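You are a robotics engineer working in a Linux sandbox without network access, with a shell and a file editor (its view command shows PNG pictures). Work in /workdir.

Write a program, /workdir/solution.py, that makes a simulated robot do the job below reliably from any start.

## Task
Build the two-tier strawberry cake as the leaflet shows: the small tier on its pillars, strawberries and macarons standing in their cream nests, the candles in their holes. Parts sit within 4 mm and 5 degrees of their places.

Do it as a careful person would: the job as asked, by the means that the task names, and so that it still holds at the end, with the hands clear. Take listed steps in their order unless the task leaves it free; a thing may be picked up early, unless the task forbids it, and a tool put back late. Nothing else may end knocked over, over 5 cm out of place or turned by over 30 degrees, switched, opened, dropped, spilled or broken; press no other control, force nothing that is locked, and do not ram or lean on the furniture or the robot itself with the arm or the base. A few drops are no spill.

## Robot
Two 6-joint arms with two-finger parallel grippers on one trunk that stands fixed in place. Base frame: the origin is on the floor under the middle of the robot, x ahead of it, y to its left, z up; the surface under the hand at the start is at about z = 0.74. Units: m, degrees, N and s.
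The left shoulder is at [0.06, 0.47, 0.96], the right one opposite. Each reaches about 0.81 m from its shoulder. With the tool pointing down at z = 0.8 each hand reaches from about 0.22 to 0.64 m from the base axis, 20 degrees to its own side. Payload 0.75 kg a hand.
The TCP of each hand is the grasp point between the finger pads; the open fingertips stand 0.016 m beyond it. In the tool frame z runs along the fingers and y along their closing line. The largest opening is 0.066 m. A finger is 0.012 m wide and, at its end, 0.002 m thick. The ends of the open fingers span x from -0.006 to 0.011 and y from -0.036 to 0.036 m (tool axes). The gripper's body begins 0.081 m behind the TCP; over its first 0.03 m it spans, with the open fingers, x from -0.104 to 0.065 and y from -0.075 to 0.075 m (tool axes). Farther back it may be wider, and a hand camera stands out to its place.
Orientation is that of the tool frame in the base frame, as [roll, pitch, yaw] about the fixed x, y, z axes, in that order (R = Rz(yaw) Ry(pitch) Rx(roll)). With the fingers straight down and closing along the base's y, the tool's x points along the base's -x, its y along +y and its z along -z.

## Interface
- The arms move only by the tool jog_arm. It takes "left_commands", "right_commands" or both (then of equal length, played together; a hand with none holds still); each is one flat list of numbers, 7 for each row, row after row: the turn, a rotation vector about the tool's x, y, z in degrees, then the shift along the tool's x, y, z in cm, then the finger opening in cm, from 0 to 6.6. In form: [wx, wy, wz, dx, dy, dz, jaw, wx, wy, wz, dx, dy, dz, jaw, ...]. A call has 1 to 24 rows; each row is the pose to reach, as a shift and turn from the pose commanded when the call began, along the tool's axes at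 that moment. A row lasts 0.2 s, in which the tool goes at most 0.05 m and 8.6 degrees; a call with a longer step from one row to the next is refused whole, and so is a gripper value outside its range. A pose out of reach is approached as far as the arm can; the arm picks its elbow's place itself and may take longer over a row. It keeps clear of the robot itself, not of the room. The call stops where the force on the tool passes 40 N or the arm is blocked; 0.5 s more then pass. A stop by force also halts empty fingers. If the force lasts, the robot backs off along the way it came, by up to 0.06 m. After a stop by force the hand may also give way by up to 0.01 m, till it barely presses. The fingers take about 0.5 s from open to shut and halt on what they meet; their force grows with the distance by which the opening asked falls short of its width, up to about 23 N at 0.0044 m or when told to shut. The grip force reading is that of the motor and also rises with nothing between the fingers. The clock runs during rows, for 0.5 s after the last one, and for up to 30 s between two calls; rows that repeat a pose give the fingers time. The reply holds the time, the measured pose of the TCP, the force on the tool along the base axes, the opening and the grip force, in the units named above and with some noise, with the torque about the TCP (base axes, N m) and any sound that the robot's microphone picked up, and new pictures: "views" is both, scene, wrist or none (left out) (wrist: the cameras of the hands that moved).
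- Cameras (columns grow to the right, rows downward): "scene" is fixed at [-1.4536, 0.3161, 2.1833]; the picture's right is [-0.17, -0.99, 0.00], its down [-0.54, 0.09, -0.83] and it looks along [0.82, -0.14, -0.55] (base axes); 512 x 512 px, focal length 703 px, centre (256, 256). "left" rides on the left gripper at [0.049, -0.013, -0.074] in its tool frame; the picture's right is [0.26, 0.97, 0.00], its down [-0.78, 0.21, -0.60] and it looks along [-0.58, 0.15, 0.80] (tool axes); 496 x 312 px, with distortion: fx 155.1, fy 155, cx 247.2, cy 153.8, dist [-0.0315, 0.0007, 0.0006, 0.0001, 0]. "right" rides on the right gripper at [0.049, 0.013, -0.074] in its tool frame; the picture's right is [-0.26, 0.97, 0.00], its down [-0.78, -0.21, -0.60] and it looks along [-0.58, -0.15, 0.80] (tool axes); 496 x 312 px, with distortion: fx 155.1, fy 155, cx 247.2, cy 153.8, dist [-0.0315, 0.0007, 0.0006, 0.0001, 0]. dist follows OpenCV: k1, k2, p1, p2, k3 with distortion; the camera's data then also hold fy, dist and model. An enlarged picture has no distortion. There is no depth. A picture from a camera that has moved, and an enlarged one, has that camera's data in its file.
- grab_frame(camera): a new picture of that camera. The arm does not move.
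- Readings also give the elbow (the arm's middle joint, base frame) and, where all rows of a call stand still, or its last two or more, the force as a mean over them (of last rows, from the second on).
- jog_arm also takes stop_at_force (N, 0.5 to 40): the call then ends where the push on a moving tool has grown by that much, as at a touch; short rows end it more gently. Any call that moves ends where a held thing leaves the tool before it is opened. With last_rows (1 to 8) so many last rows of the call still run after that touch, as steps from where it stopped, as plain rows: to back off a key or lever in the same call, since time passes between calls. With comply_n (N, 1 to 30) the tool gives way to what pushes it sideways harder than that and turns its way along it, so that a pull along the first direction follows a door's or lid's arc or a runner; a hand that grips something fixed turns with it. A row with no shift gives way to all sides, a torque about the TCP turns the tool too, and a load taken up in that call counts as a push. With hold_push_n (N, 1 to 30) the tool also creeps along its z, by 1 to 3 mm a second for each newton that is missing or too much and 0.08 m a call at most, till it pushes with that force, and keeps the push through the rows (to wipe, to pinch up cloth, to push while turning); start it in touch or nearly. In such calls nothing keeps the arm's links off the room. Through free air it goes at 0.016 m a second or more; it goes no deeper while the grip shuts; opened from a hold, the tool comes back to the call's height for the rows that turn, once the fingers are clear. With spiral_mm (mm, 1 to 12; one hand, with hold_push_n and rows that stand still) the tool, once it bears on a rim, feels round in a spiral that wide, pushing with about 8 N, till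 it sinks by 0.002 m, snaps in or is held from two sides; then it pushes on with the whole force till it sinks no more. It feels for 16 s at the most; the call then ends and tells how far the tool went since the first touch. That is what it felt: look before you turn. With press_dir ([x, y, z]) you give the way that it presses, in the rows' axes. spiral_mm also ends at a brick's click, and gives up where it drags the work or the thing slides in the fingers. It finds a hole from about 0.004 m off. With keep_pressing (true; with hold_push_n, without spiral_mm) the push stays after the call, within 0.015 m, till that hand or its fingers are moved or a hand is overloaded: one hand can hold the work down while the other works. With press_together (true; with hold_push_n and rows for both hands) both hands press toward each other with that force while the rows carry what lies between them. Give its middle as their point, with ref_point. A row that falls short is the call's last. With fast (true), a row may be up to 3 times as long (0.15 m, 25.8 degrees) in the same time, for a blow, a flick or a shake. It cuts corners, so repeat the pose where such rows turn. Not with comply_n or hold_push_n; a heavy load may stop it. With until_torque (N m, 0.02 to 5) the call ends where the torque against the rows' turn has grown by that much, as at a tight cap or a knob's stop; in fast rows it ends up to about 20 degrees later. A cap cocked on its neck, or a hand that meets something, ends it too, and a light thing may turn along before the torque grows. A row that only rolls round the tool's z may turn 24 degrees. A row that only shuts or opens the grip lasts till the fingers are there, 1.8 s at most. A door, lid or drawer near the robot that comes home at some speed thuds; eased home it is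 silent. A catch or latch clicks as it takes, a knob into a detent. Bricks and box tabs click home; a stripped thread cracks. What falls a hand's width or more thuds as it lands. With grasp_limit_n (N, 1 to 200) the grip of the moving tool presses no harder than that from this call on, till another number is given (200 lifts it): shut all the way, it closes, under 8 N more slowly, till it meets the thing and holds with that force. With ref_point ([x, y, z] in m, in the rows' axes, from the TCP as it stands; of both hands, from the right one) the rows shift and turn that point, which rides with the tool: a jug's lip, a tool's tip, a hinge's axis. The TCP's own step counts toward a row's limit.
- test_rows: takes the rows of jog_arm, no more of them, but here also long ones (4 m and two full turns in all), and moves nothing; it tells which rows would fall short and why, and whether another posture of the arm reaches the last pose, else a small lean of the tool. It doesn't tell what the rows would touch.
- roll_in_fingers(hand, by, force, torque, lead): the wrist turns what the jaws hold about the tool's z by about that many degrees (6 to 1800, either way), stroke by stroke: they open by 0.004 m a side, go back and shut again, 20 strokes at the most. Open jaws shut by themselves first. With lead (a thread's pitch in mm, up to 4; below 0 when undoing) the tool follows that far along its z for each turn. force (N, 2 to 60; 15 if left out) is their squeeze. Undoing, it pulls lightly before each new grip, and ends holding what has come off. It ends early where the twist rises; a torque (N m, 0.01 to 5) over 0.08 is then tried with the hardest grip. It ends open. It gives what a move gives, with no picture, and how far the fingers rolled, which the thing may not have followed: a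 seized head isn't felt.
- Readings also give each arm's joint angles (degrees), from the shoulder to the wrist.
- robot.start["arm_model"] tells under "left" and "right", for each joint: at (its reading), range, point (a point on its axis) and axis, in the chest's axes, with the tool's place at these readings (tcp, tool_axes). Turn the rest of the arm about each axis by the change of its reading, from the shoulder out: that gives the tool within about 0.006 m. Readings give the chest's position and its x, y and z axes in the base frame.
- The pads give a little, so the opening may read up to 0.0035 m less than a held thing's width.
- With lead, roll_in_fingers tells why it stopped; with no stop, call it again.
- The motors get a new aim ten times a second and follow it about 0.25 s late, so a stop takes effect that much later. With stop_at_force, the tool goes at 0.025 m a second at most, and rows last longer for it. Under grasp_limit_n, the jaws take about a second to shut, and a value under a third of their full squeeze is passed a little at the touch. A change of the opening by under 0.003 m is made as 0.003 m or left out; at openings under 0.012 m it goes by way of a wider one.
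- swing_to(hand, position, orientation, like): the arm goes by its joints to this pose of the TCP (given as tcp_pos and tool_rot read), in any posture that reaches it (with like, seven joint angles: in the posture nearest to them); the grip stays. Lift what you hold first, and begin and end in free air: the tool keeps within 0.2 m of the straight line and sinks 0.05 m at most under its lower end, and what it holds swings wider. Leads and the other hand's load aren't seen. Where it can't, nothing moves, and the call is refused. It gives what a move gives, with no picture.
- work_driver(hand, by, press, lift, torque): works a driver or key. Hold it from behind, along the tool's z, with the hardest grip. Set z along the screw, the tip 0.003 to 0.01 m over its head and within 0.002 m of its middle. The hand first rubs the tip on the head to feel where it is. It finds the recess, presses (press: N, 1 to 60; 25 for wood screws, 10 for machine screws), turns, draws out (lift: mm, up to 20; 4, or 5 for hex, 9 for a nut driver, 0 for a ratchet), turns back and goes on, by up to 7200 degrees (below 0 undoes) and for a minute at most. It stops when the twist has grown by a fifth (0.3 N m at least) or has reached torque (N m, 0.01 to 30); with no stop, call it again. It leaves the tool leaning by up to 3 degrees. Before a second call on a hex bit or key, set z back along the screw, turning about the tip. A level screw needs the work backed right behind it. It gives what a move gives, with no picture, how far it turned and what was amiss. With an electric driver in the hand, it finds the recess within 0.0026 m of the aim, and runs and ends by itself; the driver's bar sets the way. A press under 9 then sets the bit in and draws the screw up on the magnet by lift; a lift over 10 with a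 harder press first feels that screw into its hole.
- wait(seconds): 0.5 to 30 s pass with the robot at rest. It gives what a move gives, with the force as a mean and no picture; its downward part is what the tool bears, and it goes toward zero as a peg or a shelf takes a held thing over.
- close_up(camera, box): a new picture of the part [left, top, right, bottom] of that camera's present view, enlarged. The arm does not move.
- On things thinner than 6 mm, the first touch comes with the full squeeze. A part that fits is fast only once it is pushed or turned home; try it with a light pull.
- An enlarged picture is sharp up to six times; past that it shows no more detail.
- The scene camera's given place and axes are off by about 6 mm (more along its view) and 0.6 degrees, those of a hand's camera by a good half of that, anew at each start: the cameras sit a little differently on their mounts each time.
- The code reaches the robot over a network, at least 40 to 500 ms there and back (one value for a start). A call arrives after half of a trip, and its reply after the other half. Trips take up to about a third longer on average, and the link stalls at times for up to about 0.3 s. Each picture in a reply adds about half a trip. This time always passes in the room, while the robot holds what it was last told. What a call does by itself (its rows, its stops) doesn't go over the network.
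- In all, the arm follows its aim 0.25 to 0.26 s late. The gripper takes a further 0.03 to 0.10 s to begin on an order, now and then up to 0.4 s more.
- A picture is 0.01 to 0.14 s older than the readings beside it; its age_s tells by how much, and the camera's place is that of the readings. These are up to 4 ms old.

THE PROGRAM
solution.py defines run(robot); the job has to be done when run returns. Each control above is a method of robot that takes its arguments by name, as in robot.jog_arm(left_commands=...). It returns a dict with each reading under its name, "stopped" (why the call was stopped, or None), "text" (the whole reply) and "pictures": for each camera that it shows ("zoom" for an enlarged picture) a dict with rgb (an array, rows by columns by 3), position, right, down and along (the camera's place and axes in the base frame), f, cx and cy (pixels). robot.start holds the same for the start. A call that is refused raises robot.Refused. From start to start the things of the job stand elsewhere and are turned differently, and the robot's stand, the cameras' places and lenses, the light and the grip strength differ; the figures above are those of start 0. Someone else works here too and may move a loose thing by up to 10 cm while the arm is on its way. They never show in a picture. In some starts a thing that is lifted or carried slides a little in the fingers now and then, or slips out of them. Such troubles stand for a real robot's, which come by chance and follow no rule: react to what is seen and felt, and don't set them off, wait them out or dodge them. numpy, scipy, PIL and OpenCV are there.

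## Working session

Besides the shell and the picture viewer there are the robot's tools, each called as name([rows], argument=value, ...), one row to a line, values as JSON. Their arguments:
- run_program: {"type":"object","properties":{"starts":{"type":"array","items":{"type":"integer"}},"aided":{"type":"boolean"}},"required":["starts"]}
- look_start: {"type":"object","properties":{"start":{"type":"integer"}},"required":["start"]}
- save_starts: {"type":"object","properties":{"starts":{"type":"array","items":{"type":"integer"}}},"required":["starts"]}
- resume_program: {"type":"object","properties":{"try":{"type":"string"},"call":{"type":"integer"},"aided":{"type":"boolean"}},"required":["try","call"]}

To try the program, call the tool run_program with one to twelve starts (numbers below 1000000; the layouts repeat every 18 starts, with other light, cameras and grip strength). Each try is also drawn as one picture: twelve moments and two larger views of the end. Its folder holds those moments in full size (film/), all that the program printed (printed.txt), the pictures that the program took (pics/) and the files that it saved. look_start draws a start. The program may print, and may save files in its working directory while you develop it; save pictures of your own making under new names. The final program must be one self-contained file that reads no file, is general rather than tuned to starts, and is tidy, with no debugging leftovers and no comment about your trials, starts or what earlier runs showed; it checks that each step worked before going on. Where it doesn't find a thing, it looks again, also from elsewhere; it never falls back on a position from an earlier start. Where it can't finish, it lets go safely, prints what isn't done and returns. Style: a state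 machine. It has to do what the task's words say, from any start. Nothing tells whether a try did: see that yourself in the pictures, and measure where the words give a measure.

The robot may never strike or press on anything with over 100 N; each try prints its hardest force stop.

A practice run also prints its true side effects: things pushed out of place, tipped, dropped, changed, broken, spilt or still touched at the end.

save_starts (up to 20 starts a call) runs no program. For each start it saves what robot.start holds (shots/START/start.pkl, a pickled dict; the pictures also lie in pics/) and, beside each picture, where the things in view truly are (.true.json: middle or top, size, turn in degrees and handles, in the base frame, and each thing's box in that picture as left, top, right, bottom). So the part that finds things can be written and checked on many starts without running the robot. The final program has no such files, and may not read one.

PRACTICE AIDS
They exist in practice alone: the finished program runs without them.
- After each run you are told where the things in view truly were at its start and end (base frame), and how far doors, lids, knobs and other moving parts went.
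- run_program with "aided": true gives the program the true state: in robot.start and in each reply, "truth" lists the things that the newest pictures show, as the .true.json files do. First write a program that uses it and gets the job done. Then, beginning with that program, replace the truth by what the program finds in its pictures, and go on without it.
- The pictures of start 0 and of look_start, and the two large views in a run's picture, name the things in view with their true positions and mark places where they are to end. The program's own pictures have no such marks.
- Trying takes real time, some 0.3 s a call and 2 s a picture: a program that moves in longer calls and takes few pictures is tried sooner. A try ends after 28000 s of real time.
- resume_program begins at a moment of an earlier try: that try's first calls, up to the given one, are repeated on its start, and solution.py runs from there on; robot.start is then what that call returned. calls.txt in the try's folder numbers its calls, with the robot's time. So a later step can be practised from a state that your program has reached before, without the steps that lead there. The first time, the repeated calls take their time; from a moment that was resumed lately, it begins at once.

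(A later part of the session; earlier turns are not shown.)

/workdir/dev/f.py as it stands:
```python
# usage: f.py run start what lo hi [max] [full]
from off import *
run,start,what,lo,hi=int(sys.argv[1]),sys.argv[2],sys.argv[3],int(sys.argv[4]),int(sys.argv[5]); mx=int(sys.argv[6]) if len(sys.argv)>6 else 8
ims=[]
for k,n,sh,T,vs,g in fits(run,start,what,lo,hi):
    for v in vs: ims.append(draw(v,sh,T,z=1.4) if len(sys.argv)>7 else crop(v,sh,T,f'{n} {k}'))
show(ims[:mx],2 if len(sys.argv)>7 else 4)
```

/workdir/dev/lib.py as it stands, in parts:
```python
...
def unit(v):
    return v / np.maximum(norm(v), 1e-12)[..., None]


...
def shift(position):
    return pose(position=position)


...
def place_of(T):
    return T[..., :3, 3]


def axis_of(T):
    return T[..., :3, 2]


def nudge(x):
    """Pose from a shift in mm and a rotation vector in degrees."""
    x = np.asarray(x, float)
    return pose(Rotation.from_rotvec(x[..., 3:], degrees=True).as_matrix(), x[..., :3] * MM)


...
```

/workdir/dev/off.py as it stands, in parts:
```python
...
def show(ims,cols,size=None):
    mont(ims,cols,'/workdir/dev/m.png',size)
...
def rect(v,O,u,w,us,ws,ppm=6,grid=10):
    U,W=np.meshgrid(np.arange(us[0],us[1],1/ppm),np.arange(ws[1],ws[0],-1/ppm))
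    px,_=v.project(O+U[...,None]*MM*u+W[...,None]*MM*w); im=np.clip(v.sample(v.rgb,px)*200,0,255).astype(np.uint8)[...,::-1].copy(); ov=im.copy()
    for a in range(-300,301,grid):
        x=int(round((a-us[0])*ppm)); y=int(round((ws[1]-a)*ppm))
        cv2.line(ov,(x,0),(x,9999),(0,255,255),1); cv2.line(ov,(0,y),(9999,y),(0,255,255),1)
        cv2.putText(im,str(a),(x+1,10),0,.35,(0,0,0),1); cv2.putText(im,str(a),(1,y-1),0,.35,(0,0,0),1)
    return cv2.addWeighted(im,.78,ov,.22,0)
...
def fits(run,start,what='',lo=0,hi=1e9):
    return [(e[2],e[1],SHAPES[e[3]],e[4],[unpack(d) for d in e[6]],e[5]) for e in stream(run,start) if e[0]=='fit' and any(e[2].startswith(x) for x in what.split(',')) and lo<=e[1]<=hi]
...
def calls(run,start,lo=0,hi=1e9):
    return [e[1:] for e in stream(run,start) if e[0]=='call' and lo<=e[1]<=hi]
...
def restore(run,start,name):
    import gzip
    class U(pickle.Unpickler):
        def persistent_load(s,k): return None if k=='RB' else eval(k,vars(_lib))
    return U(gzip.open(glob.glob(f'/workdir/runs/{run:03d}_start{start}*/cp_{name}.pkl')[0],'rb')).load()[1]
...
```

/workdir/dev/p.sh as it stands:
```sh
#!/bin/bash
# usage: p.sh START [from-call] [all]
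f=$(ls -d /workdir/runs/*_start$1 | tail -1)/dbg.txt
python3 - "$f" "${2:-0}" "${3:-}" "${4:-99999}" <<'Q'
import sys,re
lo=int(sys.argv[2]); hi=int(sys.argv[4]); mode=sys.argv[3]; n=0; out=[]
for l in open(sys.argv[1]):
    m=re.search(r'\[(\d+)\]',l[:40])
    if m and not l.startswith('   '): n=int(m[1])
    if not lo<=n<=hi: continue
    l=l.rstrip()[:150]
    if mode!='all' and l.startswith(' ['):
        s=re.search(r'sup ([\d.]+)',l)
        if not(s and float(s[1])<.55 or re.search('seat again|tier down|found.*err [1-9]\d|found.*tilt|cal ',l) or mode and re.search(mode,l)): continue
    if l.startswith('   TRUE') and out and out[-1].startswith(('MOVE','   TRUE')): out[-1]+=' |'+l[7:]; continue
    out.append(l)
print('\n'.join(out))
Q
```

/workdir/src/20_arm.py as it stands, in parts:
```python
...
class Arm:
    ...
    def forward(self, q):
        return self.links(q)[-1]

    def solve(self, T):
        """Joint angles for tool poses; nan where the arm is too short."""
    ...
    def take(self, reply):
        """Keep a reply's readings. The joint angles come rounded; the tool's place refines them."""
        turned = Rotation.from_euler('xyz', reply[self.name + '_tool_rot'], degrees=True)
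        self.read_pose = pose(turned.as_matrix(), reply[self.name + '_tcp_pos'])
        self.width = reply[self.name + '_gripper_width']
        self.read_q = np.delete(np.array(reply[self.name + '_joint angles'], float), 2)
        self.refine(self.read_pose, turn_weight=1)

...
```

```bash
cd /workdir; sed -i "s/re.search('seat again/re.search(r'seat again/" dev/p.sh; dev/p.sh 0 771 all 990 | cut -c1-130 | head -120; cat dev/off.py
```

```text
 [771] anchor right sup 0.84 [108] [91] [ 0.4 -0.8  0.6 -0.3 -0.  -0.3]
 [771] seat sup 0.77 [42 46] [39 29] [ 0.6 -0.7 -1.5  3.5  4.2 -0. ]
   TRUE [0.1 1.1 0.9] 0
MOVE [771] t1412 candle right c0.7 (528,-235,788) -> (524,70,918) tilt 52/52
 [773] near sup 1.00 [57] [57] [ 0.5 -1.2 -0.  -0.1  0.2 -0.2]
 [775] take [0.1 0.3 0.4]
 [776] width 0.0065 0.0076
 [785] anchor right sup 0.87 [46] [40] [ 1.1  0.7  0.   0.1 -0.  -0.1]
 [787] anchor left sup 0.92 [105] [97] [ 1.1  1.9  1.   0.1 -0.1 -0. ]
 [787] grip sup 0.85 [44 16] [38 13] [ 1.  -0.9 -3.2 -1.2 -0.5  0.7]
 [787] line [  1.1   1.8 -52. ] 1.5226
 [790] anchor right sup 0.74 [39] [29] [ 0.7  0.3  0.6 -0.2  0.  -0.5]
 [792] anchor left sup 0.94 [95] [89] [ 1.1  2.1  1.2  0.1 -0.1 -0. ]
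 [792] grip sup 0.87 [44 39] [36 36] [ 0.3  0.3 -0.8  0.6  0.1 -0.3]
 [792] line [  0.6   0.6 -26.3] 0.7364
 [793] lower 15.7516 0.8325 [ -0.1   0.5 -11.3]
 [794] lower 5.5 1.9849 [ 0.2 -0.7 -7. ]
 [795] lower 7.6849 1.8799 [ 0.6 -0.4  0.8]
 [799] anchor left sup 0.84 [91] [76] [1.2 2.3 1.2 0.1 0.  0.1]
 [801] anchor right sup 0.79 [39] [31] [ 0.5  0.3  1.1 -0.1  0.1 -0. ]
 [801] seat sup 0.88 [68 76] [65 62] [-0.1 -0.6 -0.5 -0.   0.3 -1.2]
   TRUE [0.2 0.7 0.3] 0
MOVE [801] t1474 candle right c0.6 (535,-280,788) -> (549,27,918) tilt 45/45
 [806] near sup 0.89 [35] [31] [-0.9 -1.6  0.1 -0.1  0.4  0.3]
 [809] take [ 1.2 -0.7 -0.6]
 [810] width 0.006 0.0076
 [817] anchor right sup 0.92 [38] [35] [ 2.1  0.4  0.3 -0.1 -0.2 -0.1]
 [819] anchor left sup 0.92 [86] [79] [ 1.5  1.2  0.8  0.1 -0.   0.1]
 [819] grip sup 0.83 [46 37] [34 35] [ 1.3 -0.4 -2.9 -0.8 -0.9  0.3]
 [819] line [  3.7   1.2 -48.8] 1.3752
 [828] anchor right sup 0.95 [39] [37] [ 0.7 -0.2  0.1  0.  -0.1  0.2]
 [830] anchor left sup 0.93 [83] [77] [ 0.8  1.6  1.   0.1 -0.1 -0.2]
 [830] grip sup 0.76 [46 38] [28 36] [-0.1 -0.3 -0.8 -0.7 -0.1  0.3]
 [830] line [ -0.1  -0.8 -25.3] 0.5931
 [831] lower 14.7936 8.81 [ -1.9  -0.7 -19.3]
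TROUBLE [831] insert the candle does not go into its seat ['insert', 'lower']
>recover [831] t1541
>recover_held [831] t1541
 [837] anchor right sup 0.97 [35] [34] [ 0.8  0.4  0.8  0.1 -0.1 -0.5]
 [839] anchor left sup 0.94 [85] [80] [ 0.7  1.8  1.1  0.1 -0.1 -0.2]
 [839] grip sup 0.74 [45 44] [28 38] [ 0.3  0.1 -0.1  0.4 -0.4 -0. ]
 [839] line [  0.6  -0.6 -49.1] 0.8616
 [845] anchor right sup 0.95 [39] [37] [ 0.6 -0.3  0.4 -0.1 -0.3  0.1]
 [847] anchor left sup 0.89 [81] [72] [ 1.   1.8  1.2  0.1 -0.2 -0.1]
 [847] grip sup 0.75 [45 40] [28 36] [ 0.4 -1.4 -1.1 -3.  -1.8  0.8]
 [847] line [  1.2  -1.3 -24.5] 3.2558
 [851] anchor right sup 0.84 [37] [31] [ 1.2  0.3 -0.1 -0.  -0.2  0.2]
 [853] anchor left sup 0.94 [80] [75] [ 1.   1.8  1.2  0.1 -0.2 -0.1]
 [853] grip sup 0.71 [46 37] [25 34] [-0.8  1.   1.9  4.6  2.5 -1.2]
 [853] line [ -0.1   3.  -21.4] 5.1181
 [861] anchor right sup 0.83 [35] [29] [ 1.1  0.4  0.1 -0.1 -0.2  0.2]
 [863] anchor left sup 0.89 [80] [71] [ 1.1  2.2  1.   0.1 -0.2  0.1]
 [863] grip sup 0.74 [45 41] [25 39] [ 0.  -0.5 -0.2 -2.6 -0.7  0.9]
 [863] line [  3.1  -1.  -21.1] 2.8353
 [871] anchor right sup 0.95 [38] [36] [ 1.2  0.3  0.2 -0.  -0.2  0.3]
 [873] anchor left sup 0.90 [80] [72] [ 1.3  2.2  0.9  0.1 -0.1  0.1]
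 [873] grip sup 0.72 [45 40] [26 35] [ 0.7 -1.  -1.4 -2.  -2.3  0.5]
 [873] line [  0.6  -1.8 -23.6] 2.6665
 [881] anchor right sup 0.85 [41] [35] [ 0.8  0.2  0.4 -0.1 -0.3  0.3]
 [883] anchor left sup 0.90 [80] [72] [ 1.1  2.1  1.2  0.1 -0.2  0.1]
 [883] grip sup 0.69 [45 38] [23 34] [ 0.3 -0.1 -0.2 -0.3  0.1  0.1]
 [883] line [  1.9   0.  -23.5] 0.5628
 [891] anchor right sup 0.86 [37] [32] [ 1.3 -0.1  0.1 -0.1 -0.2  0.2]
 [893] anchor left sup 0.89 [79] [70] [ 0.8  1.8  1.1  0.1 -0.1  0.1]
 [893] grip sup 0.69 [46 37] [23 34] [-1.   1.1  1.6  4.3  3.1 -0.9]
 [893] line [  0.6   4.2 -21.9] 4.9992
TROUBLE [896] insert the candle could not be lined up with its seat ['insert', 'line_up']
>recover [896] t1658
>recover_held [896] t1658
 [901] anchor right sup 0.97 [37] [36] [ 1.9  0.9 -0.4 -0.  -0.2 -0.3]
 [903] anchor left sup 0.88 [110] [97] [ 2.2  2.   1.5  0.1 -0.  -0. ]
 [903] grip sup 0.84 [47 41] [37 37] [ 0.2  0.   0.7 -0.3 -1.1 -0.1]
 [903] line [  0.   -0.1 -44.8] 0.9782
 [908] anchor right sup 0.95 [37] [35] [ 1.1  0.1  0.2 -0.1 -0.3  0.2]
 [910] anchor left sup 0.90 [105] [95] [ 2.2  1.9  1.4  0.1 -0.1  0.1]
 [910] grip sup 0.74 [46 39] [28 35] [ 0.1  0.2 -1.1 -0.4 -0.4  0.3]
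 [910] line [  0.9  -0.2 -22.8] 0.8464
 [911] lower 12.2838 2.1821 [  0.1   1.2 -12.7]
 [912] lower 5.5 8.0961 [ -0.7   0.9 -13.1]
TROUBLE [912] insert the candle does not go into its seat ['insert', 'lower']
>recover [912] t1680
>recover_held [912] t1680
 [919] anchor right sup 0.89 [71] [63] [ 0.9  0.1  0.4 -0.2 -0.1 -0.6]
 [921] anchor left sup 0.93 [87] [81] [ 1.5  0.8  0.6 -0.2 -0.2 -0.2]
 [921] grip sup 0.81 [45 39] [31 37] [-0.9 -0.3  0.9  0.8  1.  -0.4]
 [921] line [  0.1   1.6 -47.9] 0.7328
 [927] anchor right sup 0.89 [73] [65] [ 0.9  0.   0.5 -0.3  0.  -0.7]
 [929] anchor left sup 0.89 [84] [75] [ 1.3  0.8  0.9 -0.2 -0.2 -0.3]
 [929] grip sup 0.77 [45 37] [30 33] [ 0.6 -0.1 -0.2 -0.7 -0.6  0.5]
 [929] line [  1.6  -0.  -20.4] 0.6889
 [933] anchor right sup 0.94 [72] [68] [ 0.7  0.2  0.  -0.3  0.  -0.7]
 [935] anchor left sup 0.92 [86] [79] [ 1.6  0.8  1.  -0.2 -0.2 -0.2]
 [935] grip sup 0.78 [45 38] [32 33] [-0.5  0.1  0.3  0.5  0.5 -0.2]
 [935] line [ -0.3   0.6 -26.4] 0.5112
 [936] lower 15.8587 0.5944 [ -1.7   0.1 -11.1]
 [937] lower 5.5 0.79 [-2.   0.1 -5.8]
 [938] lower 6.49 1.5879 [-2.1  0.4 -0.1]
 [942] anchor left sup 0.88 [72] [63] [ 1.7  0.6  0.8 -0.3 -0.3  0.3]
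 [944] anchor right sup 0.91 [75] [68] [ 0.5 -0.2  0.1 -0.3  0.2 -0.3]
 [944] seat sup 0.88 [72 72] [70 57] [ 0.4  0.8  0.5 -1.4  0.7  0.3]
   TRUE [ 0.2 -0.8 -0.3] 0
MOVE [944] t1723 candle left c4.0 (516,-10,941) -> (549,27,918) tilt 37/37
 [949] near sup 0.97 [68] [66] [ 1.4 -0.8 -0.1 -0.2 -0.3  0. ]
 [952] take [1.1 0.7 2.8]
 [953] width 0.0067 0.0076
 [961] anchor left sup 0.96 [54] [52] [ 0.9  0.5  0.6 -0.2 -0.1 -0.1]
 [963] anchor right sup 0.80 [107] [86] [ 0.9 -1.8  0.9 -0.5  0.  -0.5]
 [963] grip sup 0.78 [42 39] [34 29] [-1.3 -0.6  0.2 -1.1  2.4  0.3]
 [963] line [  0.7   0.5 -49.2] 2.5115
 [968] anchor left sup 0.84 [44] [37] [ 1.4 -0.   0.3 -0.1 -0.1  0.1]
 [970] anchor right sup 0.81 [104] [84] [ 1.  -2.1  0.9 -0.5 -0.  -0.5]
 [970] grip sup 0.79 [42 44] [27 41] [ 0.4  0.1  0.1  0.4 -0.9  0.1]
 [970] line [  0.2   0.1 -25.7] 0.9549
 [971] lower 15.1473 0.9882 [ -1.1  -0.9 -11.5]
 [972] lower 5.5 0.6775 [-0.8 -1.7 -5.7]
 [973] lower 6.3775 1.2248 [-1.2 -2.2  0.2]
 [977] anchor left sup 0.73 [41] [30] [ 1.3 -0.2 -0.2 -0.1 -0.1 -0.1]
 [979] anchor right sup 0.80 [93] [74] [ 1.2 -2.5  1.  -0.5  0.  -0.4]
 [979] seat sup 0.95 [69 79] [64 76] [-0.   0.3 -0.1 -0.3 -0.4  3.9]
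   TRUE [ 0.3 -0.7 -0.6] 0
import pickle,sys,glob,time,os
sys.path.insert(0,'/workdir/dev'); from lib import *; from mont import mont
np.set_printoptions(precision=2,suppress=True,linewidth=200)
def stream(run,start=''):
    f=open(glob.glob(f'/workdir/runs/{run:03d}_start{start}*/log.pkl')[0],'rb')
    while True:
        try: yield pickle.load(f)
        except Exception: return
def unpack(d):
    v=View.__new__(View); v.__dict__=dict(d); v.rgb=np.float32(cv2.imdecode(d['rgb'],1))/150; v.clear=cv2.imdecode(d['clear'],0); return v
def draw(v,shape=None,T=None,im=None,col=(0,255,0),z=2):
    if im is None:
        im=np.clip(v.rgb*200,0,255).astype(np.uint8)[...,::-1].copy(); c,_=cv2.findContours(v.clear,cv2.RETR_LIST,cv2.CHAIN_APPROX_NONE); cv2.drawContours(im,c,-1,(0,200,255),1); im=cv2.resize(im,None,fx=z,fy=z,interpolation=cv2.INTER_CUBIC)
    if shape is not None:
        cam=invert(T)@v.camera; p,n,k=shape.outline(place_of(cam))
        for u in v.project(p,cam)[0]:
            if np.abs(u).max()<2000: cv2.circle(im,tuple(np.round((u*z-.5)*16).astype(int)),14,col,-1,cv2.LINE_AA,4)
    return im
def truth(r,name): return [t for t in r['truth'] if name in t['name']]
def show(ims,cols,size=None):
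    mont(ims,cols,'/workdir/dev/m.png',size)
if os.path.exists('/workdir/dev/m.png'): os.remove('/workdir/dev/m.png')
def rect(v,O,u,w,us,ws,ppm=6,grid=10):
    U,W=np.meshgrid(np.arange(us[0],us[1],1/ppm),np.arange(ws[1],ws[0],-1/ppm))
    px,_=v.project(O+U[...,None]*MM*u+W[...,None]*MM*w); im=np.clip(v.sample(v.rgb,px)*200,0,255).astype(np.uint8)[...,::-1].copy(); ov=im.copy()
    for a in range(-300,301,grid):
        x=int(round((a-us[0])*ppm)); y=int(round((ws[1]-a)*ppm))
        cv2.line(ov,(x,0),(x,9999),(0,255,255),1); cv2.line(ov,(0,y),(9999,y),(0,255,255),1)
        cv2.putText(im,str(a),(x+1,10),0,.35,(0,0,0),1); cv2.putText(im,str(a),(1,y-1),0,.35,(0,0,0),1)
    return cv2.addWeighted(im,.78,ov,.22,0)
def side(v,O,us,ws,ppm=6,grid=10):
    u=unit(np.cross(O-place_of(v.camera),Z)); return rect(v,O,u,Z,us,ws,ppm,grid)
SHAPES={s.name:s for s in (LARGE_TIER,SMALL_TIER,*PARTS)}
def fits(run,start,what='',lo=0,hi=1e9):
    return [(e[2],e[1],SHAPES[e[3]],e[4],[unpack(d) for d in e[6]],e[5]) for e in stream(run,start) if e[0]=='fit' and any(e[2].startswith(x) for x in what.split(',')) and lo<=e[1]<=hi]
def viewsets(run,start,lo=0,hi=1e9):
    return [(e[1],[unpack(d) for d in e[2]]) for e in stream(run,start) if e[0]=='views' and lo<=e[1]<=hi]
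def calls(run,start,lo=0,hi=1e9):
    return [e[1:] for e in stream(run,start) if e[0]=='call' and lo<=e[1]<=hi]
def crop(v,sh,T,label='',size=330):
    im=draw(v,sh,T); u=v.project(apply(T,sh.skin))[0]*2; c=(u.min(0)+u.max(0))/2; h=min(np.ptp(u,axis=0).max()*.62+12,max(im.shape[:2])/2)
    c=np.clip(c,0,im.shape[1::-1]); k=size/(2*h); im=cv2.warpAffine(im,np.array([[k,0,size/2-k*c[0]],[0,k,size/2-k*c[1]]]),(size,size),flags=cv2.INTER_AREA if k<1 else cv2.INTER_LINEAR)
    cv2.putText(im,label,(3,14),0,.5,(255,255,0),1); return im
import lib as _lib, types
def restore(run,start,name):
    import gzip
    class U(pickle.Unpickler):
        def persistent_load(s,k): return None if k=='RB' else eval(k,vars(_lib))
    return U(gzip.open(glob.glob(f'/workdir/runs/{run:03d}_start{start}*/cp_{name}.pkl')[0],'rb')).load()[1]
def cmap(w,k=4):
    H=(w.clutter<0).sum(2); im=cv2.resize(cv2.applyColorMap(np.clip(H*15,0,255).astype(np.uint8),cv2.COLORMAP_JET)[::-1,::-1],None,fx=k,fy=k,interpolation=cv2.INTER_NEAREST)
    for th in w.things[3:]: cv2.circle(im,(int((.755-th.middle[1])*k*100),int((.945-th.middle[0])*k*100)),int(getattr(th.shape,'radius',.003)*k*100),(255,255,255),1)
    return im
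```

```bash
cd /workdir; cat > dev/t30.py <<'E'
from off import *
for n,name,k,r in calls(44,0,819,833)+calls(44,0,905,913):
    if name=='jog_arm' and 'right_commands' in k:
        c=np.reshape(k['right_commands'],(-1,7)); print(n,len(c),c[-1,:6].round(2),r['right_tcp_pos'],r['right_joint angles'],r['right_ft_force'],r['right_tool_rot'])
E
cd dev; timeout 100 python3 t30.py; timeout 100 python3 f.py 44 0 grip 825 895 8
```

```text
820 12 [ 0.79  0.7  -0.53  1.2   0.38  1.83] [0.5463, 0.033, 0.9901] [46.6, 47.1, 0.0, 40.5, -2.9, 48.1, 0.6] [0.5, 0.5, 4.1] [-176.5, 44.3, -131.6]
821 13 [ 0.37 -0.49  0.42 -0.5  -0.7  -0.87] [0.5456, 0.0305, 0.9775] [46.7, 47.8, 0.0, 40.9, -3.9, 48.8, 1.5] [11.2, 12.8, 0.7] [-176.0, 42.6, -131.8]
822 13 [-0.19 -0.71  0.14 -0.41  0.   -0.38] [0.5464, 0.0312, 0.9818] [46.6, 47.4, 0.0, 41.2, -3.4, 47.9, 1.4] [5.3, 7.4, -2.0] [-176.6, 43.5, -132.2]
823 13 [ 0.04 -0.   -0.1  -0.08  0.02 -0.14] [0.5444, 0.0308, 0.9814] [46.7, 47.3, 0.0, 41.1, -3.5, 48.7, 1.6] [4.1, 5.2, -2.6] [-176.7, 42.9, -132.4]
824 13 [ 0.03 -0.31 -0.13 -0.14 -0.04 -0.07] [0.5459, 0.0321, 0.9865] [46.6, 47.1, 0.0, 41.1, -3.0, 47.9, 1.1] [14.3, 14.8, 1.6] [-176.9, 43.9, -132.2]
825 13 [ 0.14  0.18 -0.07  0.08 -0.02  0.04] [0.5466, 0.031, 0.9858] [46.6, 47.2, 0.0, 41.0, -3.6, 48.2, 1.2] [13.6, 14.4, 1.7] [-176.3, 43.7, -131.9]
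826 13 [-0.02  0.07  0.02  0.04  0.02  0.02] [0.5454, 0.0312, 0.9847] [46.7, 46.9, 0.0, 41.8, -3.7, 47.6, 1.5] [10.1, 13.0, 0.0] [-176.3, 43.8, -131.9]
831 8 [-0.12 -0.   -0.12  1.02  0.11  1.07] [0.5462, 0.0321, 0.9789] [46.7, 46.7, 0.0, 43.4, -3.7, 45.6, 1.4] [2.9, 4.6, 0.2] [-176.3, 44.3, -131.8]
832 3 [0. 0. 0. 0. 0. 0.] [0.5463, 0.032, 0.979] [46.7, 46.7, 0.0, 43.4, -3.7, 45.6, 1.4] [2.7, 3.3, -0.1] [-176.3, 44.3, -131.8]
833 12 [ 0.18  0.14  0.08 -1.74  0.1  -1.43] [0.5467, 0.0312, 1.0041] [46.7, 47.1, 0.0, 38.0, -3.7, 50.7, 1.4] [-9.3, -8.9, -3.6] [-176.3, 44.3, -132.1]
905 13 [ 0.22 -1.33  0.41 -1.03 -0.7  -1.18] [0.546, 0.0322, 0.9791] [46.6, 48.5, 0.0, 39.2, -3.0, 49.9, 1.1] [13.4, 14.9, 1.3] [-176.9, 42.5, -132.2]
906 13 [ 0.08 -0.34 -0.13 -0.2   0.01 -0.34] [0.5447, 0.0312, 0.9822] [46.6, 47.5, 0.0, 40.7, -3.0, 49.0, 1.0] [11.7, 11.9, 0.1] [-176.8, 42.9, -132.1]
911 8 [-0.11 -0.   -0.11  0.83  0.09  0.9 ] [0.5444, 0.0308, 0.9725] [46.6, 47.2, 0.0, 43.1, -3.1, 46.8, 1.0] [13.2, 15.0, 0.0] [-176.8, 43.0, -132.0]
912 6 [-0.05 -0.   -0.05  0.37  0.04  0.4 ] [0.5451, 0.0312, 0.9729] [46.6, 47.2, 0.0, 43.3, -3.1, 46.2, 1.0] [9.0, 10.6, 1.3] [-176.7, 43.4, -131.9]
913 3 [0. 0. 0. 0. 0. 0.] [0.5451, 0.0311, 0.9729] [46.6, 47.1, 0.0, 43.3, -3.1, 46.2, 1.0] [9.5, 10.0, 1.4] [-176.7, 43.4, -131.9]
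```

View /workdir/dev/m.png

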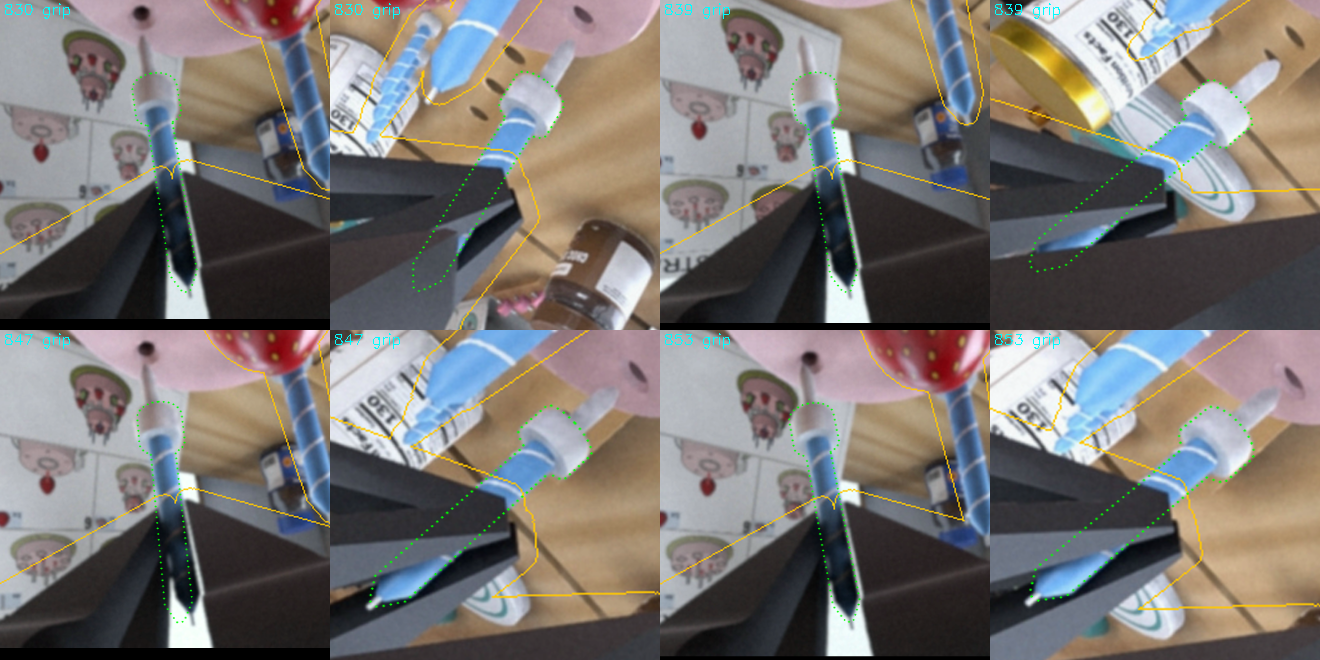

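```bash
cd /workdir; cat > dev/t30.py <<'E'
from off import *
b=restore(44,0,'801'); a=b.world.arms[1]; print(a.offsets,a.bias)
prev=None
for n,name,k,r in calls(44,0,819,833)+calls(44,0,903,913)+calls(44,0,786,796):
    if name=='jog_arm' and 'right_commands' in k:
        c=np.reshape(k['right_commands'],(-1,7)); a.take(r); 
        if prev is not None:
            T=a.forward(prev); exp=a.solve(T@nudge([*c[-1,3:6]*10,*c[-1,:3]]))-prev
            print(n,len(c),'aim',exp,'got',a.read_q-prev)
        prev=a.read_q
print(a.solve(shift(-.01*Z)@a.tool)-a.q)
E
cd dev; timeout 100 python3 t30.py
```

```text
[-1.21  0.01  0.12  3.67 -1.33 -2.67] [-0.03  0.07  0.13 -0.06  0.2  -0.12]
821 13 aim [-0.55 -1.27  0.67  0.04  0.08 -0.02] got [ 0.12  0.68  0.37 -1.01  0.68  0.87]
822 13 aim [-0.04 -0.49  0.18  0.29 -0.41 -0.1 ] got [-0.13 -0.42  0.36  0.51 -0.83 -0.09]
823 13 aim [ 0.04 -0.13 -0.06 -0.08  0.18 -0.03] got [ 0.12 -0.05 -0.11 -0.09  0.77  0.23]
824 13 aim [-0.03 -0.08  0.   -0.03 -0.23 -0.13] got [-0.13 -0.25 -0.03  0.5  -0.79 -0.52]
825 13 aim [ 0.03  0.03  0.03 -0.22  0.13  0.1 ] got [ 0.02  0.09 -0.13 -0.56  0.26  0.13]
826 13 aim [ 0.02 -0.01  0.06  0.01  0.02  0.03] got [ 0.11 -0.32  0.84 -0.14 -0.57  0.25]
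831 8 aim [ 0.    0.03  2.77 -0.01 -2.8   0.02] got [-0.03 -0.12  1.58  0.03 -2.03 -0.06]
832 3 aim [ 0.  0. -0. -0.  0. -0.] got [-0.01 -0.01 -0.   -0.    0.   -0.  ]
833 12 aim [ 0.27  1.5  -7.13 -0.15  5.78  0.1 ] got [-0.    0.33 -5.41 -0.01  5.11 -0.01]
904 11 aim [ 0.44  1.07  2.07 -1.1  -1.81  1.15] got [ 0.09  0.62  1.85  0.19 -0.89 -0.19]
905 13 aim [-0.57 -1.26 -0.08  0.25 -0.03 -0.23] got [-0.14  0.83 -0.65  0.48  0.06 -0.15]
906 13 aim [ 0.05 -0.63  0.6  -0.17 -0.3   0.02] got [ 0.01 -1.01  1.5  -0.   -0.89 -0.06]
911 8 aim [ 0.   -0.04  2.41  0.03 -2.38 -0.04] got [-0.01 -0.29  2.42 -0.06 -2.2   0.02]
912 6 aim [ 0.    0.02  1.    0.01 -1.03 -0.02] got [-0.02 -0.07  0.23 -0.03 -0.55 -0.02]
913 3 aim [-0.  0. -0.  0.  0. -0.] got [-0.01 -0.02  0.03  0.   -0.   -0.  ]
788 13 aim [ 1.04  0.75  3.37 -2.53 -3.07  1.81] got [  3.9   -2.32   6.34   0.21 -12.43  -0.92]
793 8 aim [ 0.    0.48  2.15  0.06 -2.62 -0.07] got [ 0.01  0.59  1.81 -0.28 -2.49  0.31]
794 6 aim [ 0.    0.2   0.69  0.01 -0.89 -0.01] got [ 0.01  0.4   0.06  0.5  -0.4  -0.38]
795 6 aim [ 0.    0.29  0.94  0.05 -1.23 -0.05] got [ 0.01  0.11  1.35 -0.02 -1.57 -0.03]
796 3 aim [ 0. -0. -0.  0.  0. -0.] got [ 0.    0.01  0.01 -0.09  0.06  0.01]
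[-0.    0.47  1.06  0.05 -1.53 -0.05]
```

```bash
cd /workdir; cat > dev/t31.py <<'E'
from off import *
ims=[]
for what,n,sh,T,views,g in fits(44,0,'grip',780,970):
    if n in (787,839,903,921,963,970):
        for v in views[1:]:
            u=unit(np.cross(place_of(T)-place_of(v.camera),axis_of(T)))
            ims.append(rect(v,place_of(T),u,axis_of(T),(-12,12),(-24,24),ppm=9,grid=4))
show(ims,6)
E
cd dev; timeout 100 python3 t31.py
```

```text
(no output)
```

View /workdir/dev/m.png

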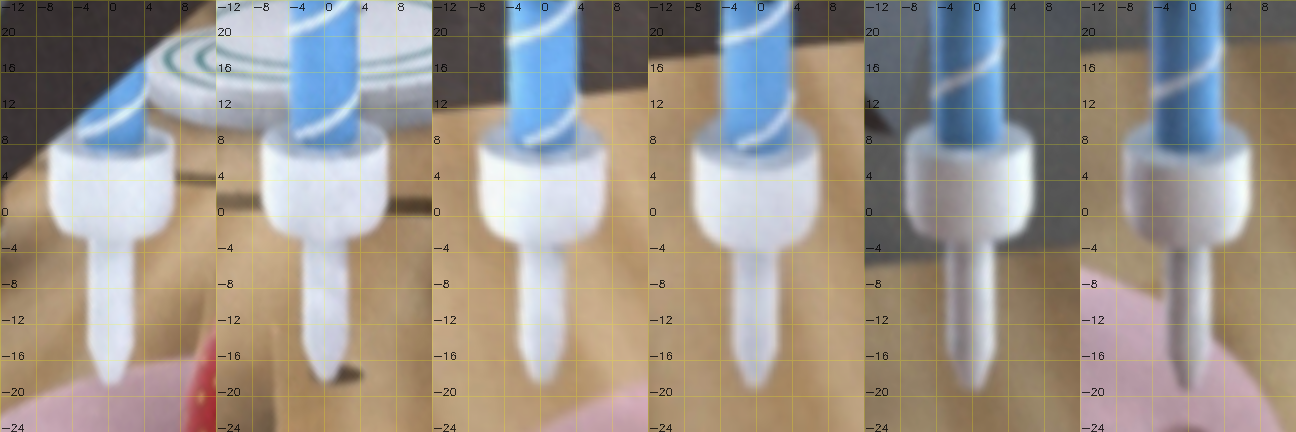

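run_program(starts=[1,3,6,7,12,15], aided=true)

```text
start 1: the program ran to its end; ended at 2334 s after 1254 calls; force stops 0; side effects: none; picture: runs/045_start1/film.png
truly, at the start (base frame, m): large cake tier middle [0.546, -0.052, 0.781], turned -88.0 degrees; small cake tier middle [0.38, -0.361, 0.774], turned -150.0 degrees; cake pillar middle [0.639, -0.255, 0.798], turned -91.0 degrees; cake pillar middle [0.638, -0.307, 0.798], turned -91.0 degrees; cake pillar middle [0.637, -0.359, 0.798], turned -91.0 degrees; cake pillar middle [0.637, -0.411, 0.798], turned -91.0 degrees; hulled strawberry middle [0.721, 0.277, 0.759], turned -52.0 degrees; hulled strawberry middle [0.644, 0.381, 0.759], turned -78.0 degrees; hulled strawberry middle [0.325, -0.043, 0.759], turned -151.0 degrees; hulled strawberry middle [0.289, 0.304, 0.759], turned -52.0 degrees; hulled strawberry middle [0.445, 0.088, 0.754], turned -176.0 degrees; pistachio macaron middle [0.606, 0.292, 0.764], turned -36.0 degrees; pistachio macaron middle [0.607, 0.24, 0.764], turned -36.0 degrees; pistachio macaron middle [0.608, 0.188, 0.764], turned -36.0 degrees; pistachio macaron middle [0.61, 0.136, 0.764], turned -36.0 degrees; cocoa tin middle [0.532, -0.57, 0.804], turned -90.0 degrees
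truly, at the end (base frame, m): large cake tier middle [0.505, -0.063, 0.781], turned -86.0 degrees; small cake tier middle [0.505, -0.064, 0.892], turned -86.0 degrees; cake pillar middle [0.537, -0.092, 0.818], turned -53.0 degrees; cake pillar middle [0.472, -0.035, 0.818], turned -53.0 degrees; cake pillar middle [0.476, -0.096, 0.818], turned -45.0 degrees; birthday candle middle [0.515, -0.023, 0.942], turned -51.0 degrees; birthday candle middle [0.547, -0.061, 0.942], turned -45.0 degrees; birthday candle middle [0.469, -0.042, 0.942], turned -58.0 degrees; birthday candle middle [0.472, -0.091, 0.942], turned -66.0 degrees; birthday candle middle [0.521, -0.103, 0.942], turned -64.0 degrees; hulled strawberry middle [0.441, -0.008, 0.835], turned -90.0 degrees; hulled strawberry middle [0.505, -0.063, 0.939], turned 166.0 degrees; hulled strawberry middle [0.568, -0.119, 0.835], turned -8.0 degrees; hulled strawberry middle [0.561, 0.001, 0.835], turned 101.0 degrees; hulled strawberry middle [0.448, -0.127, 0.835], turned -122.0 degrees; pistachio macaron middle [0.51, -0.152, 0.834], turned -176.0 degrees
insert: the large tier is not where it was
insert: the macaron cannot be made out in the right hand
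slide_tier: a move ended early: stopped in row 14 (right hand): the held thing left the tool; the commanded pose is now the measured one
The cake is built.

start 3: the program ran to its end; ended at 2223 s after 1194 calls; force stops 0; side effects: none; picture: runs/045_start3/film.png
truly, at the start (base frame, m): large cake tier middle [0.56, -0.012, 0.781], turned -91.0 degrees; small cake tier middle [0.352, -0.297, 0.774], turned -117.0 degrees; cake pillar middle [0.652, -0.262, 0.798], turned -100.0 degrees; cake pillar middle [0.643, -0.313, 0.798], turned -100.0 degrees; cake pillar middle [0.634, -0.364, 0.798], turned -100.0 degrees; cake pillar middle [0.625, -0.415, 0.798], turned -100.0 degrees; birthday candle middle [0.603, -0.239, 0.788], turned -100.0 degrees; birthday candle middle [0.595, -0.284, 0.788], turned -100.0 degrees; birthday candle middle [0.587, -0.329, 0.788], turned -100.0 degrees; birthday candle middle [0.579, -0.375, 0.788], turned -100.0 degrees; birthday candle middle [0.571, -0.42, 0.788], turned -100.0 degrees; hulled strawberry middle [0.354, 0.166, 0.759], turned -144.0 degrees; hulled strawberry middle [0.511, 0.184, 0.767], turned -163.0 degrees; hulled strawberry middle [0.284, 0.386, 0.759], turned -62.0 degrees; hulled strawberry middle [0.578, 0.177, 0.759], turned -99.0 degrees; hulled strawberry middle [0.385, -0.022, 0.759], turned -114.0 degrees
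truly, at the end (base frame, m): large cake tier middle [0.517, -0.025, 0.781], turned -86.0 degrees; small cake tier middle [0.517, -0.025, 0.892], turned -86.0 degrees; cake pillar middle [0.55, -0.053, 0.818], turned -64.0 degrees; cake pillar middle [0.485, 0.004, 0.818], turned -30.0 degrees; cake pillar middle [0.489, -0.057, 0.818], turned -52.0 degrees; birthday candle middle [0.528, 0.015, 0.942], turned -47.0 degrees; birthday candle middle [0.56, -0.022, 0.942], turned -46.0 degrees; birthday candle middle [0.482, -0.003, 0.942], turned -39.0 degrees; birthday candle middle [0.533, -0.064, 0.942], turned -33.0 degrees; birthday candle middle [0.485, -0.052, 0.942], turned -8.0 degrees; hulled strawberry middle [0.573, 0.038, 0.835], turned 59.0 degrees; hulled strawberry middle [0.461, -0.089, 0.835], turned -70.0 degrees; hulled strawberry middle [0.518, -0.024, 0.939], turned 55.0 degrees; hulled strawberry middle [0.454, 0.031, 0.835], turned -113.0 degrees; hulled strawberry middle [0.581, -0.081, 0.835], turned -26.0 degrees; pistachio macaron middle [0.524, -0.113, 0.834], turned -177.0 degrees
insert: the strawberry does not go into its seat
insert: the macaron does not go into its seat
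insert: the candle does not go into its seat
The cake is built.

start 6: the program ran to its end; ended at 1714 s after 906 calls; force stops 0; side effects: none; picture: runs/045_start6/film.png
truly, at the start (base frame, m): large cake tier middle [0.434, -0.007, 0.781], turned -93.0 degrees; small cake tier middle [0.43, -0.303, 0.774], turned -157.0 degrees; cake pillar middle [0.624, -0.229, 0.798], turned -91.0 degrees; cake pillar middle [0.624, -0.281, 0.798], turned -91.0 degrees; cake pillar middle [0.623, -0.333, 0.798], turned -91.0 degrees; cake pillar middle [0.623, -0.385, 0.798], turned -91.0 degrees; birthday candle middle [0.573, -0.215, 0.788], turned -91.0 degrees; birthday candle middle [0.572, -0.261, 0.788], turned -91.0 degrees; birthday candle middle [0.572, -0.307, 0.788], turned -91.0 degrees; birthday candle middle [0.571, -0.353, 0.788], turned -91.0 degrees; birthday candle middle [0.571, -0.399, 0.788], turned -91.0 degrees; hulled strawberry middle [0.324, 0.399, 0.759], turned -176.0 degrees; hulled strawberry middle [0.392, 0.136, 0.754], turned 165.0 degrees; hulled strawberry middle [0.625, 0.417, 0.759], turned -60.0 degrees; hulled strawberry middle [0.533, 0.409, 0.759], turned 120.0 degrees; hulled strawberry middle [0.649, 0.272, 0.759], turned 12.0 degrees
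truly, at the end (base frame, m): large cake tier middle [0.441, 0.011, 0.781], turned -92.0 degrees; small cake tier middle [0.497, -0.212, 0.722], turned 123.0 degrees; cake pillar middle [0.472, 0.04, 0.818], turned -62.0 degrees; cake pillar middle [0.412, 0.042, 0.818], turned -53.0 degrees; cake pillar middle [0.47, -0.021, 0.818], turned -58.0 degrees; cake pillar middle [0.41, -0.019, 0.818], turned -43.0 degrees; birthday candle middle [0.602, -0.214, 0.788], turned -109.0 degrees; birthday candle middle [0.595, -0.26, 0.788], turned -106.0 degrees; birthday candle middle [0.589, -0.306, 0.788], turned -101.0 degrees; birthday candle middle [0.582, -0.351, 0.788], turned -101.0 degrees; birthday candle middle [0.576, -0.397, 0.788], turned -98.0 degrees; hulled strawberry middle [0.383, 0.072, 0.835], turned 145.0 degrees; hulled strawberry middle [0.367, 0.145, 0.754], turned 46.0 degrees; hulled strawberry middle [0.38, -0.048, 0.835], turned -78.0 degrees; hulled strawberry middle [0.502, 0.068, 0.835], turned 18.0 degrees; hulled strawberry middle [0.499, -0.052, 0.835], turned -45.0 degrees
insert: the strawberry does not go into its seat
insert: the strawberry does not go into its seat
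carry: the macaron cannot be set down there as it is held
carry: the macaron cannot be set down there as it is held
carry: the macaron cannot be set down there as it is held
carry_tier: a move ended early: stopped in row 19 (right hand): the held thing left the tool; the commanded pose is now the measured one
return_tier: a move ended early: stopped in row 11 (left hand): the held thing left the tool; the commanded pose is now the measured one
return_tier: the left arm cannot follow that line
locate: the small tier is nowhere to be seen
locate: the small tier is nowhere to be seen
locate: the small tier is nowhere to be seen
locate: the small tier is nowhere to be seen
locate: the small tier is nowhere to be seen
locate: the small tier is nowhere to be seen
locate: the small tier is nowhere to be seen
Not done: 1 x small tier, 1 x strawberry, 5 x candle

start 7: the program ran to its end; ended at 2586 s after 1219 calls; force stops 0; side effects: none; picture: runs/045_start7/film.png
truly, at the start (base frame, m): large cake tier middle [0.461, 0.056, 0.781], turned -172.0 degrees; small cake tier middle [0.347, -0.235, 0.774], turned -48.0 degrees; cake pillar middle [0.634, -0.187, 0.798], turned -78.0 degrees; cake pillar middle [0.644, -0.238, 0.798], turned -78.0 degrees; cake pillar middle [0.655, -0.289, 0.798], turned -78.0 degrees; cake pillar middle [0.665, -0.339, 0.798], turned -78.0 degrees; birthday candle middle [0.58, -0.183, 0.788], turned -78.0 degrees; birthday candle middle [0.589, -0.229, 0.788], turned -78.0 degrees; birthday candle middle [0.598, -0.274, 0.788], turned -78.0 degrees; birthday candle middle [0.608, -0.319, 0.788], turned -78.0 degrees; birthday candle middle [0.617, -0.364, 0.788], turned -78.0 degrees; hulled strawberry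 middle [0.397, 0.512, 0.759], turned 148.0 degrees; hulled strawberry middle [0.655, 0.288, 0.759], turned -41.0 degrees; hulled strawberry middle [0.757, 0.385, 0.759], turned -62.0 degrees; hulled strawberry middle [0.29, 0.346, 0.759], turned 141.0 degrees; hulled strawberry middle [0.454, 0.408, 0.767], turned -158.0 degrees
truly, at the end (base frame, m): large cake tier middle [0.462, 0.056, 0.781], turned -172.0 degrees; small cake tier middle [0.462, 0.056, 0.892], turned -82.0 degrees; cake pillar middle [0.487, 0.09, 0.818], turned -33.0 degrees; cake pillar middle [0.427, 0.082, 0.818], turned -48.0 degrees; cake pillar middle [0.436, 0.022, 0.818], turned -48.0 degrees; cake pillar middle [0.496, 0.03, 0.818], turned -48.0 degrees; birthday candle middle [0.47, 0.097, 0.942], turned 15.0 degrees; birthday candle middle [0.504, 0.062, 0.942], turned 26.0 degrees; birthday candle middle [0.425, 0.076, 0.942], turned -13.0 degrees; birthday candle middle [0.481, 0.018, 0.942], turned -25.0 degrees; birthday candle middle [0.432, 0.026, 0.942], turned 9.0 degrees; hulled strawberry middle [0.514, 0.124, 0.835], turned 78.0 degrees; hulled strawberry middle [0.394, 0.108, 0.835], turned -8.0 degrees; hulled strawberry middle [0.462, 0.056, 0.939], turned -92.0 degrees; hulled strawberry middle [0.411, -0.012, 0.835], turned -139.0 degrees; hulled strawberry middle [0.53, 0.004, 0.835], turned -140.0 degrees
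insert: the strawberry cannot be set down there as it is held
carry: the strawberry cannot be set down there as it is held
carry: the strawberry cannot be set down there as it is held
insert: the strawberry cannot be set down there as it is held
carry: the strawberry cannot be set down there as it is held
carry: the strawberry cannot be set down there as it is held
check: the large tier is not where it was
The cake is built.

start 12: the program ran to its end; ended at 2727 s after 1454 calls; force stops 0; side effects: none; picture: runs/045_start12/film.png
truly, at the start (base frame, m): large cake tier middle [0.493, -0.005, 0.781], turned -89.0 degrees; small cake tier middle [0.364, -0.268, 0.774], turned 158.0 degrees; cake pillar middle [0.635, -0.244, 0.798], turned -97.0 degrees; cake pillar middle [0.629, -0.295, 0.798], turned -97.0 degrees; cake pillar middle [0.622, -0.347, 0.798], turned -97.0 degrees; cake pillar middle [0.616, -0.398, 0.798], turned -97.0 degrees; birthday candle middle [0.585, -0.223, 0.788], turned -97.0 degrees; birthday candle middle [0.58, -0.269, 0.788], turned -97.0 degrees; birthday candle middle [0.574, -0.314, 0.788], turned -97.0 degrees; birthday candle middle [0.568, -0.36, 0.788], turned -97.0 degrees; birthday candle middle [0.562, -0.406, 0.788], turned -97.0 degrees; hulled strawberry middle [0.671, 0.133, 0.759], turned 89.0 degrees; hulled strawberry middle [0.397, 0.384, 0.767], turned 81.0 degrees; hulled strawberry middle [0.662, 0.19, 0.759], turned 171.0 degrees; hulled strawberry middle [0.539, 0.168, 0.759], turned 166.0 degrees; hulled strawberry middle [0.707, 0.364, 0.759], turned 68.0 degrees
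truly, at the end (base frame, m): large cake tier middle [0.486, -0.047, 0.781], turned -90.0 degrees; small cake tier middle [0.487, -0.047, 0.892], turned -90.0 degrees; cake pillar middle [0.456, -0.017, 0.818], turned -56.0 degrees; cake pillar middle [0.517, -0.077, 0.818], turned -79.0 degrees; cake pillar middle [0.456, -0.077, 0.818], turned -42.0 degrees; birthday candle middle [0.5, -0.007, 0.942], turned -55.0 degrees; birthday candle middle [0.53, -0.047, 0.942], turned -58.0 degrees; birthday candle middle [0.453, -0.023, 0.942], turned -64.0 degrees; birthday candle middle [0.501, -0.087, 0.942], turned -70.0 degrees; birthday candle middle [0.453, -0.072, 0.942], turned -16.0 degrees; hulled strawberry middle [0.488, -0.047, 0.939], turned 44.0 degrees; hulled strawberry middle [0.425, 0.013, 0.835], turned 18.0 degrees; hulled strawberry middle [0.425, -0.107, 0.835], turned 173.0 degrees; hulled strawberry middle [0.545, -0.107, 0.835], turned -162.0 degrees; hulled strawberry middle [0.545, 0.013, 0.835], turned 10.0 degrees; pistachio macaron middle [0.486, -0.136, 0.834], turned -180.0 degrees
insert: the pillar does not go into its seat
insert: the macaron does not go into its seat
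insert: the large tier is not where it was
slide_tier: a move ended early: stopped in row 11 (right hand): the held thing left the tool; the commanded pose is now the measured one
insert: the candle does not go into its seat
The cake is built.

start 15: the program ran to its end; ended at 1941 s after 987 calls; force stops 0; side effects: none; picture: runs/045_start15/film.png
truly, at the start (base frame, m): large cake tier middle [0.384, -0.096, 0.781], turned -171.0 degrees; small cake tier middle [0.4, -0.421, 0.774], turned -166.0 degrees; cake pillar middle [0.621, -0.344, 0.798], turned -90.0 degrees; cake pillar middle [0.621, -0.396, 0.798], turned -90.0 degrees; cake pillar middle [0.621, -0.448, 0.798], turned -90.0 degrees; cake pillar middle [0.621, -0.5, 0.798], turned -90.0 degrees; birthday candle middle [0.569, -0.33, 0.788], turned -90.0 degrees; birthday candle middle [0.569, -0.376, 0.788], turned -90.0 degrees; birthday candle middle [0.569, -0.422, 0.788], turned -90.0 degrees; birthday candle middle [0.569, -0.468, 0.788], turned -90.0 degrees; birthday candle middle [0.569, -0.514, 0.788], turned -90.0 degrees; hulled strawberry middle [0.474, 0.235, 0.767], turned 100.0 degrees; hulled strawberry middle [0.525, 0.321, 0.759], turned 87.0 degrees; hulled strawberry middle [0.616, -0.188, 0.759], turned -144.0 degrees; hulled strawberry middle [0.695, 0.247, 0.759], turned -127.0 degrees; hulled strawberry middle [0.349, 0.242, 0.759], turned -13.0 degrees
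truly, at the end (base frame, m): large cake tier middle [0.384, -0.096, 0.781], turned -171.0 degrees; small cake tier middle [0.4, -0.421, 0.774], turned -166.0 degrees; cake pillar middle [0.41, -0.061, 0.818], turned -59.0 degrees; cake pillar middle [0.419, -0.121, 0.818], turned -53.0 degrees; cake pillar middle [0.358, -0.131, 0.818], turned -45.0 degrees; cake pillar middle [0.349, -0.071, 0.818], turned -32.0 degrees; birthday candle middle [0.569, -0.33, 0.788], turned -90.0 degrees; birthday candle middle [0.569, -0.376, 0.788], turned -90.0 degrees; birthday candle middle [0.569, -0.422, 0.788], turned -90.0 degrees; birthday candle middle [0.569, -0.468, 0.788], turned -90.0 degrees; birthday candle middle [0.569, -0.514, 0.788], turned -90.0 degrees; hulled strawberry middle [0.434, -0.027, 0.835], turned 65.0 degrees; hulled strawberry middle [0.525, 0.321, 0.759], turned 87.0 degrees; hulled strawberry middle [0.452, -0.146, 0.835], turned -108.0 degrees; hulled strawberry middle [0.333, -0.164, 0.835], turned 157.0 degrees; hulled strawberry middle [0.315, -0.045, 0.835], turned -35.0 degrees
insert: the strawberry cannot be set down there as it is held
carry: the strawberry cannot be set down there as it is held
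carry: the strawberry cannot be set down there as it is held
no way to bring the small tier
no way to bring the small tier
no way to bring the small tier
no way to bring the small tier
Not done: 1 x small tier, 1 x strawberry, 5 x candle
```

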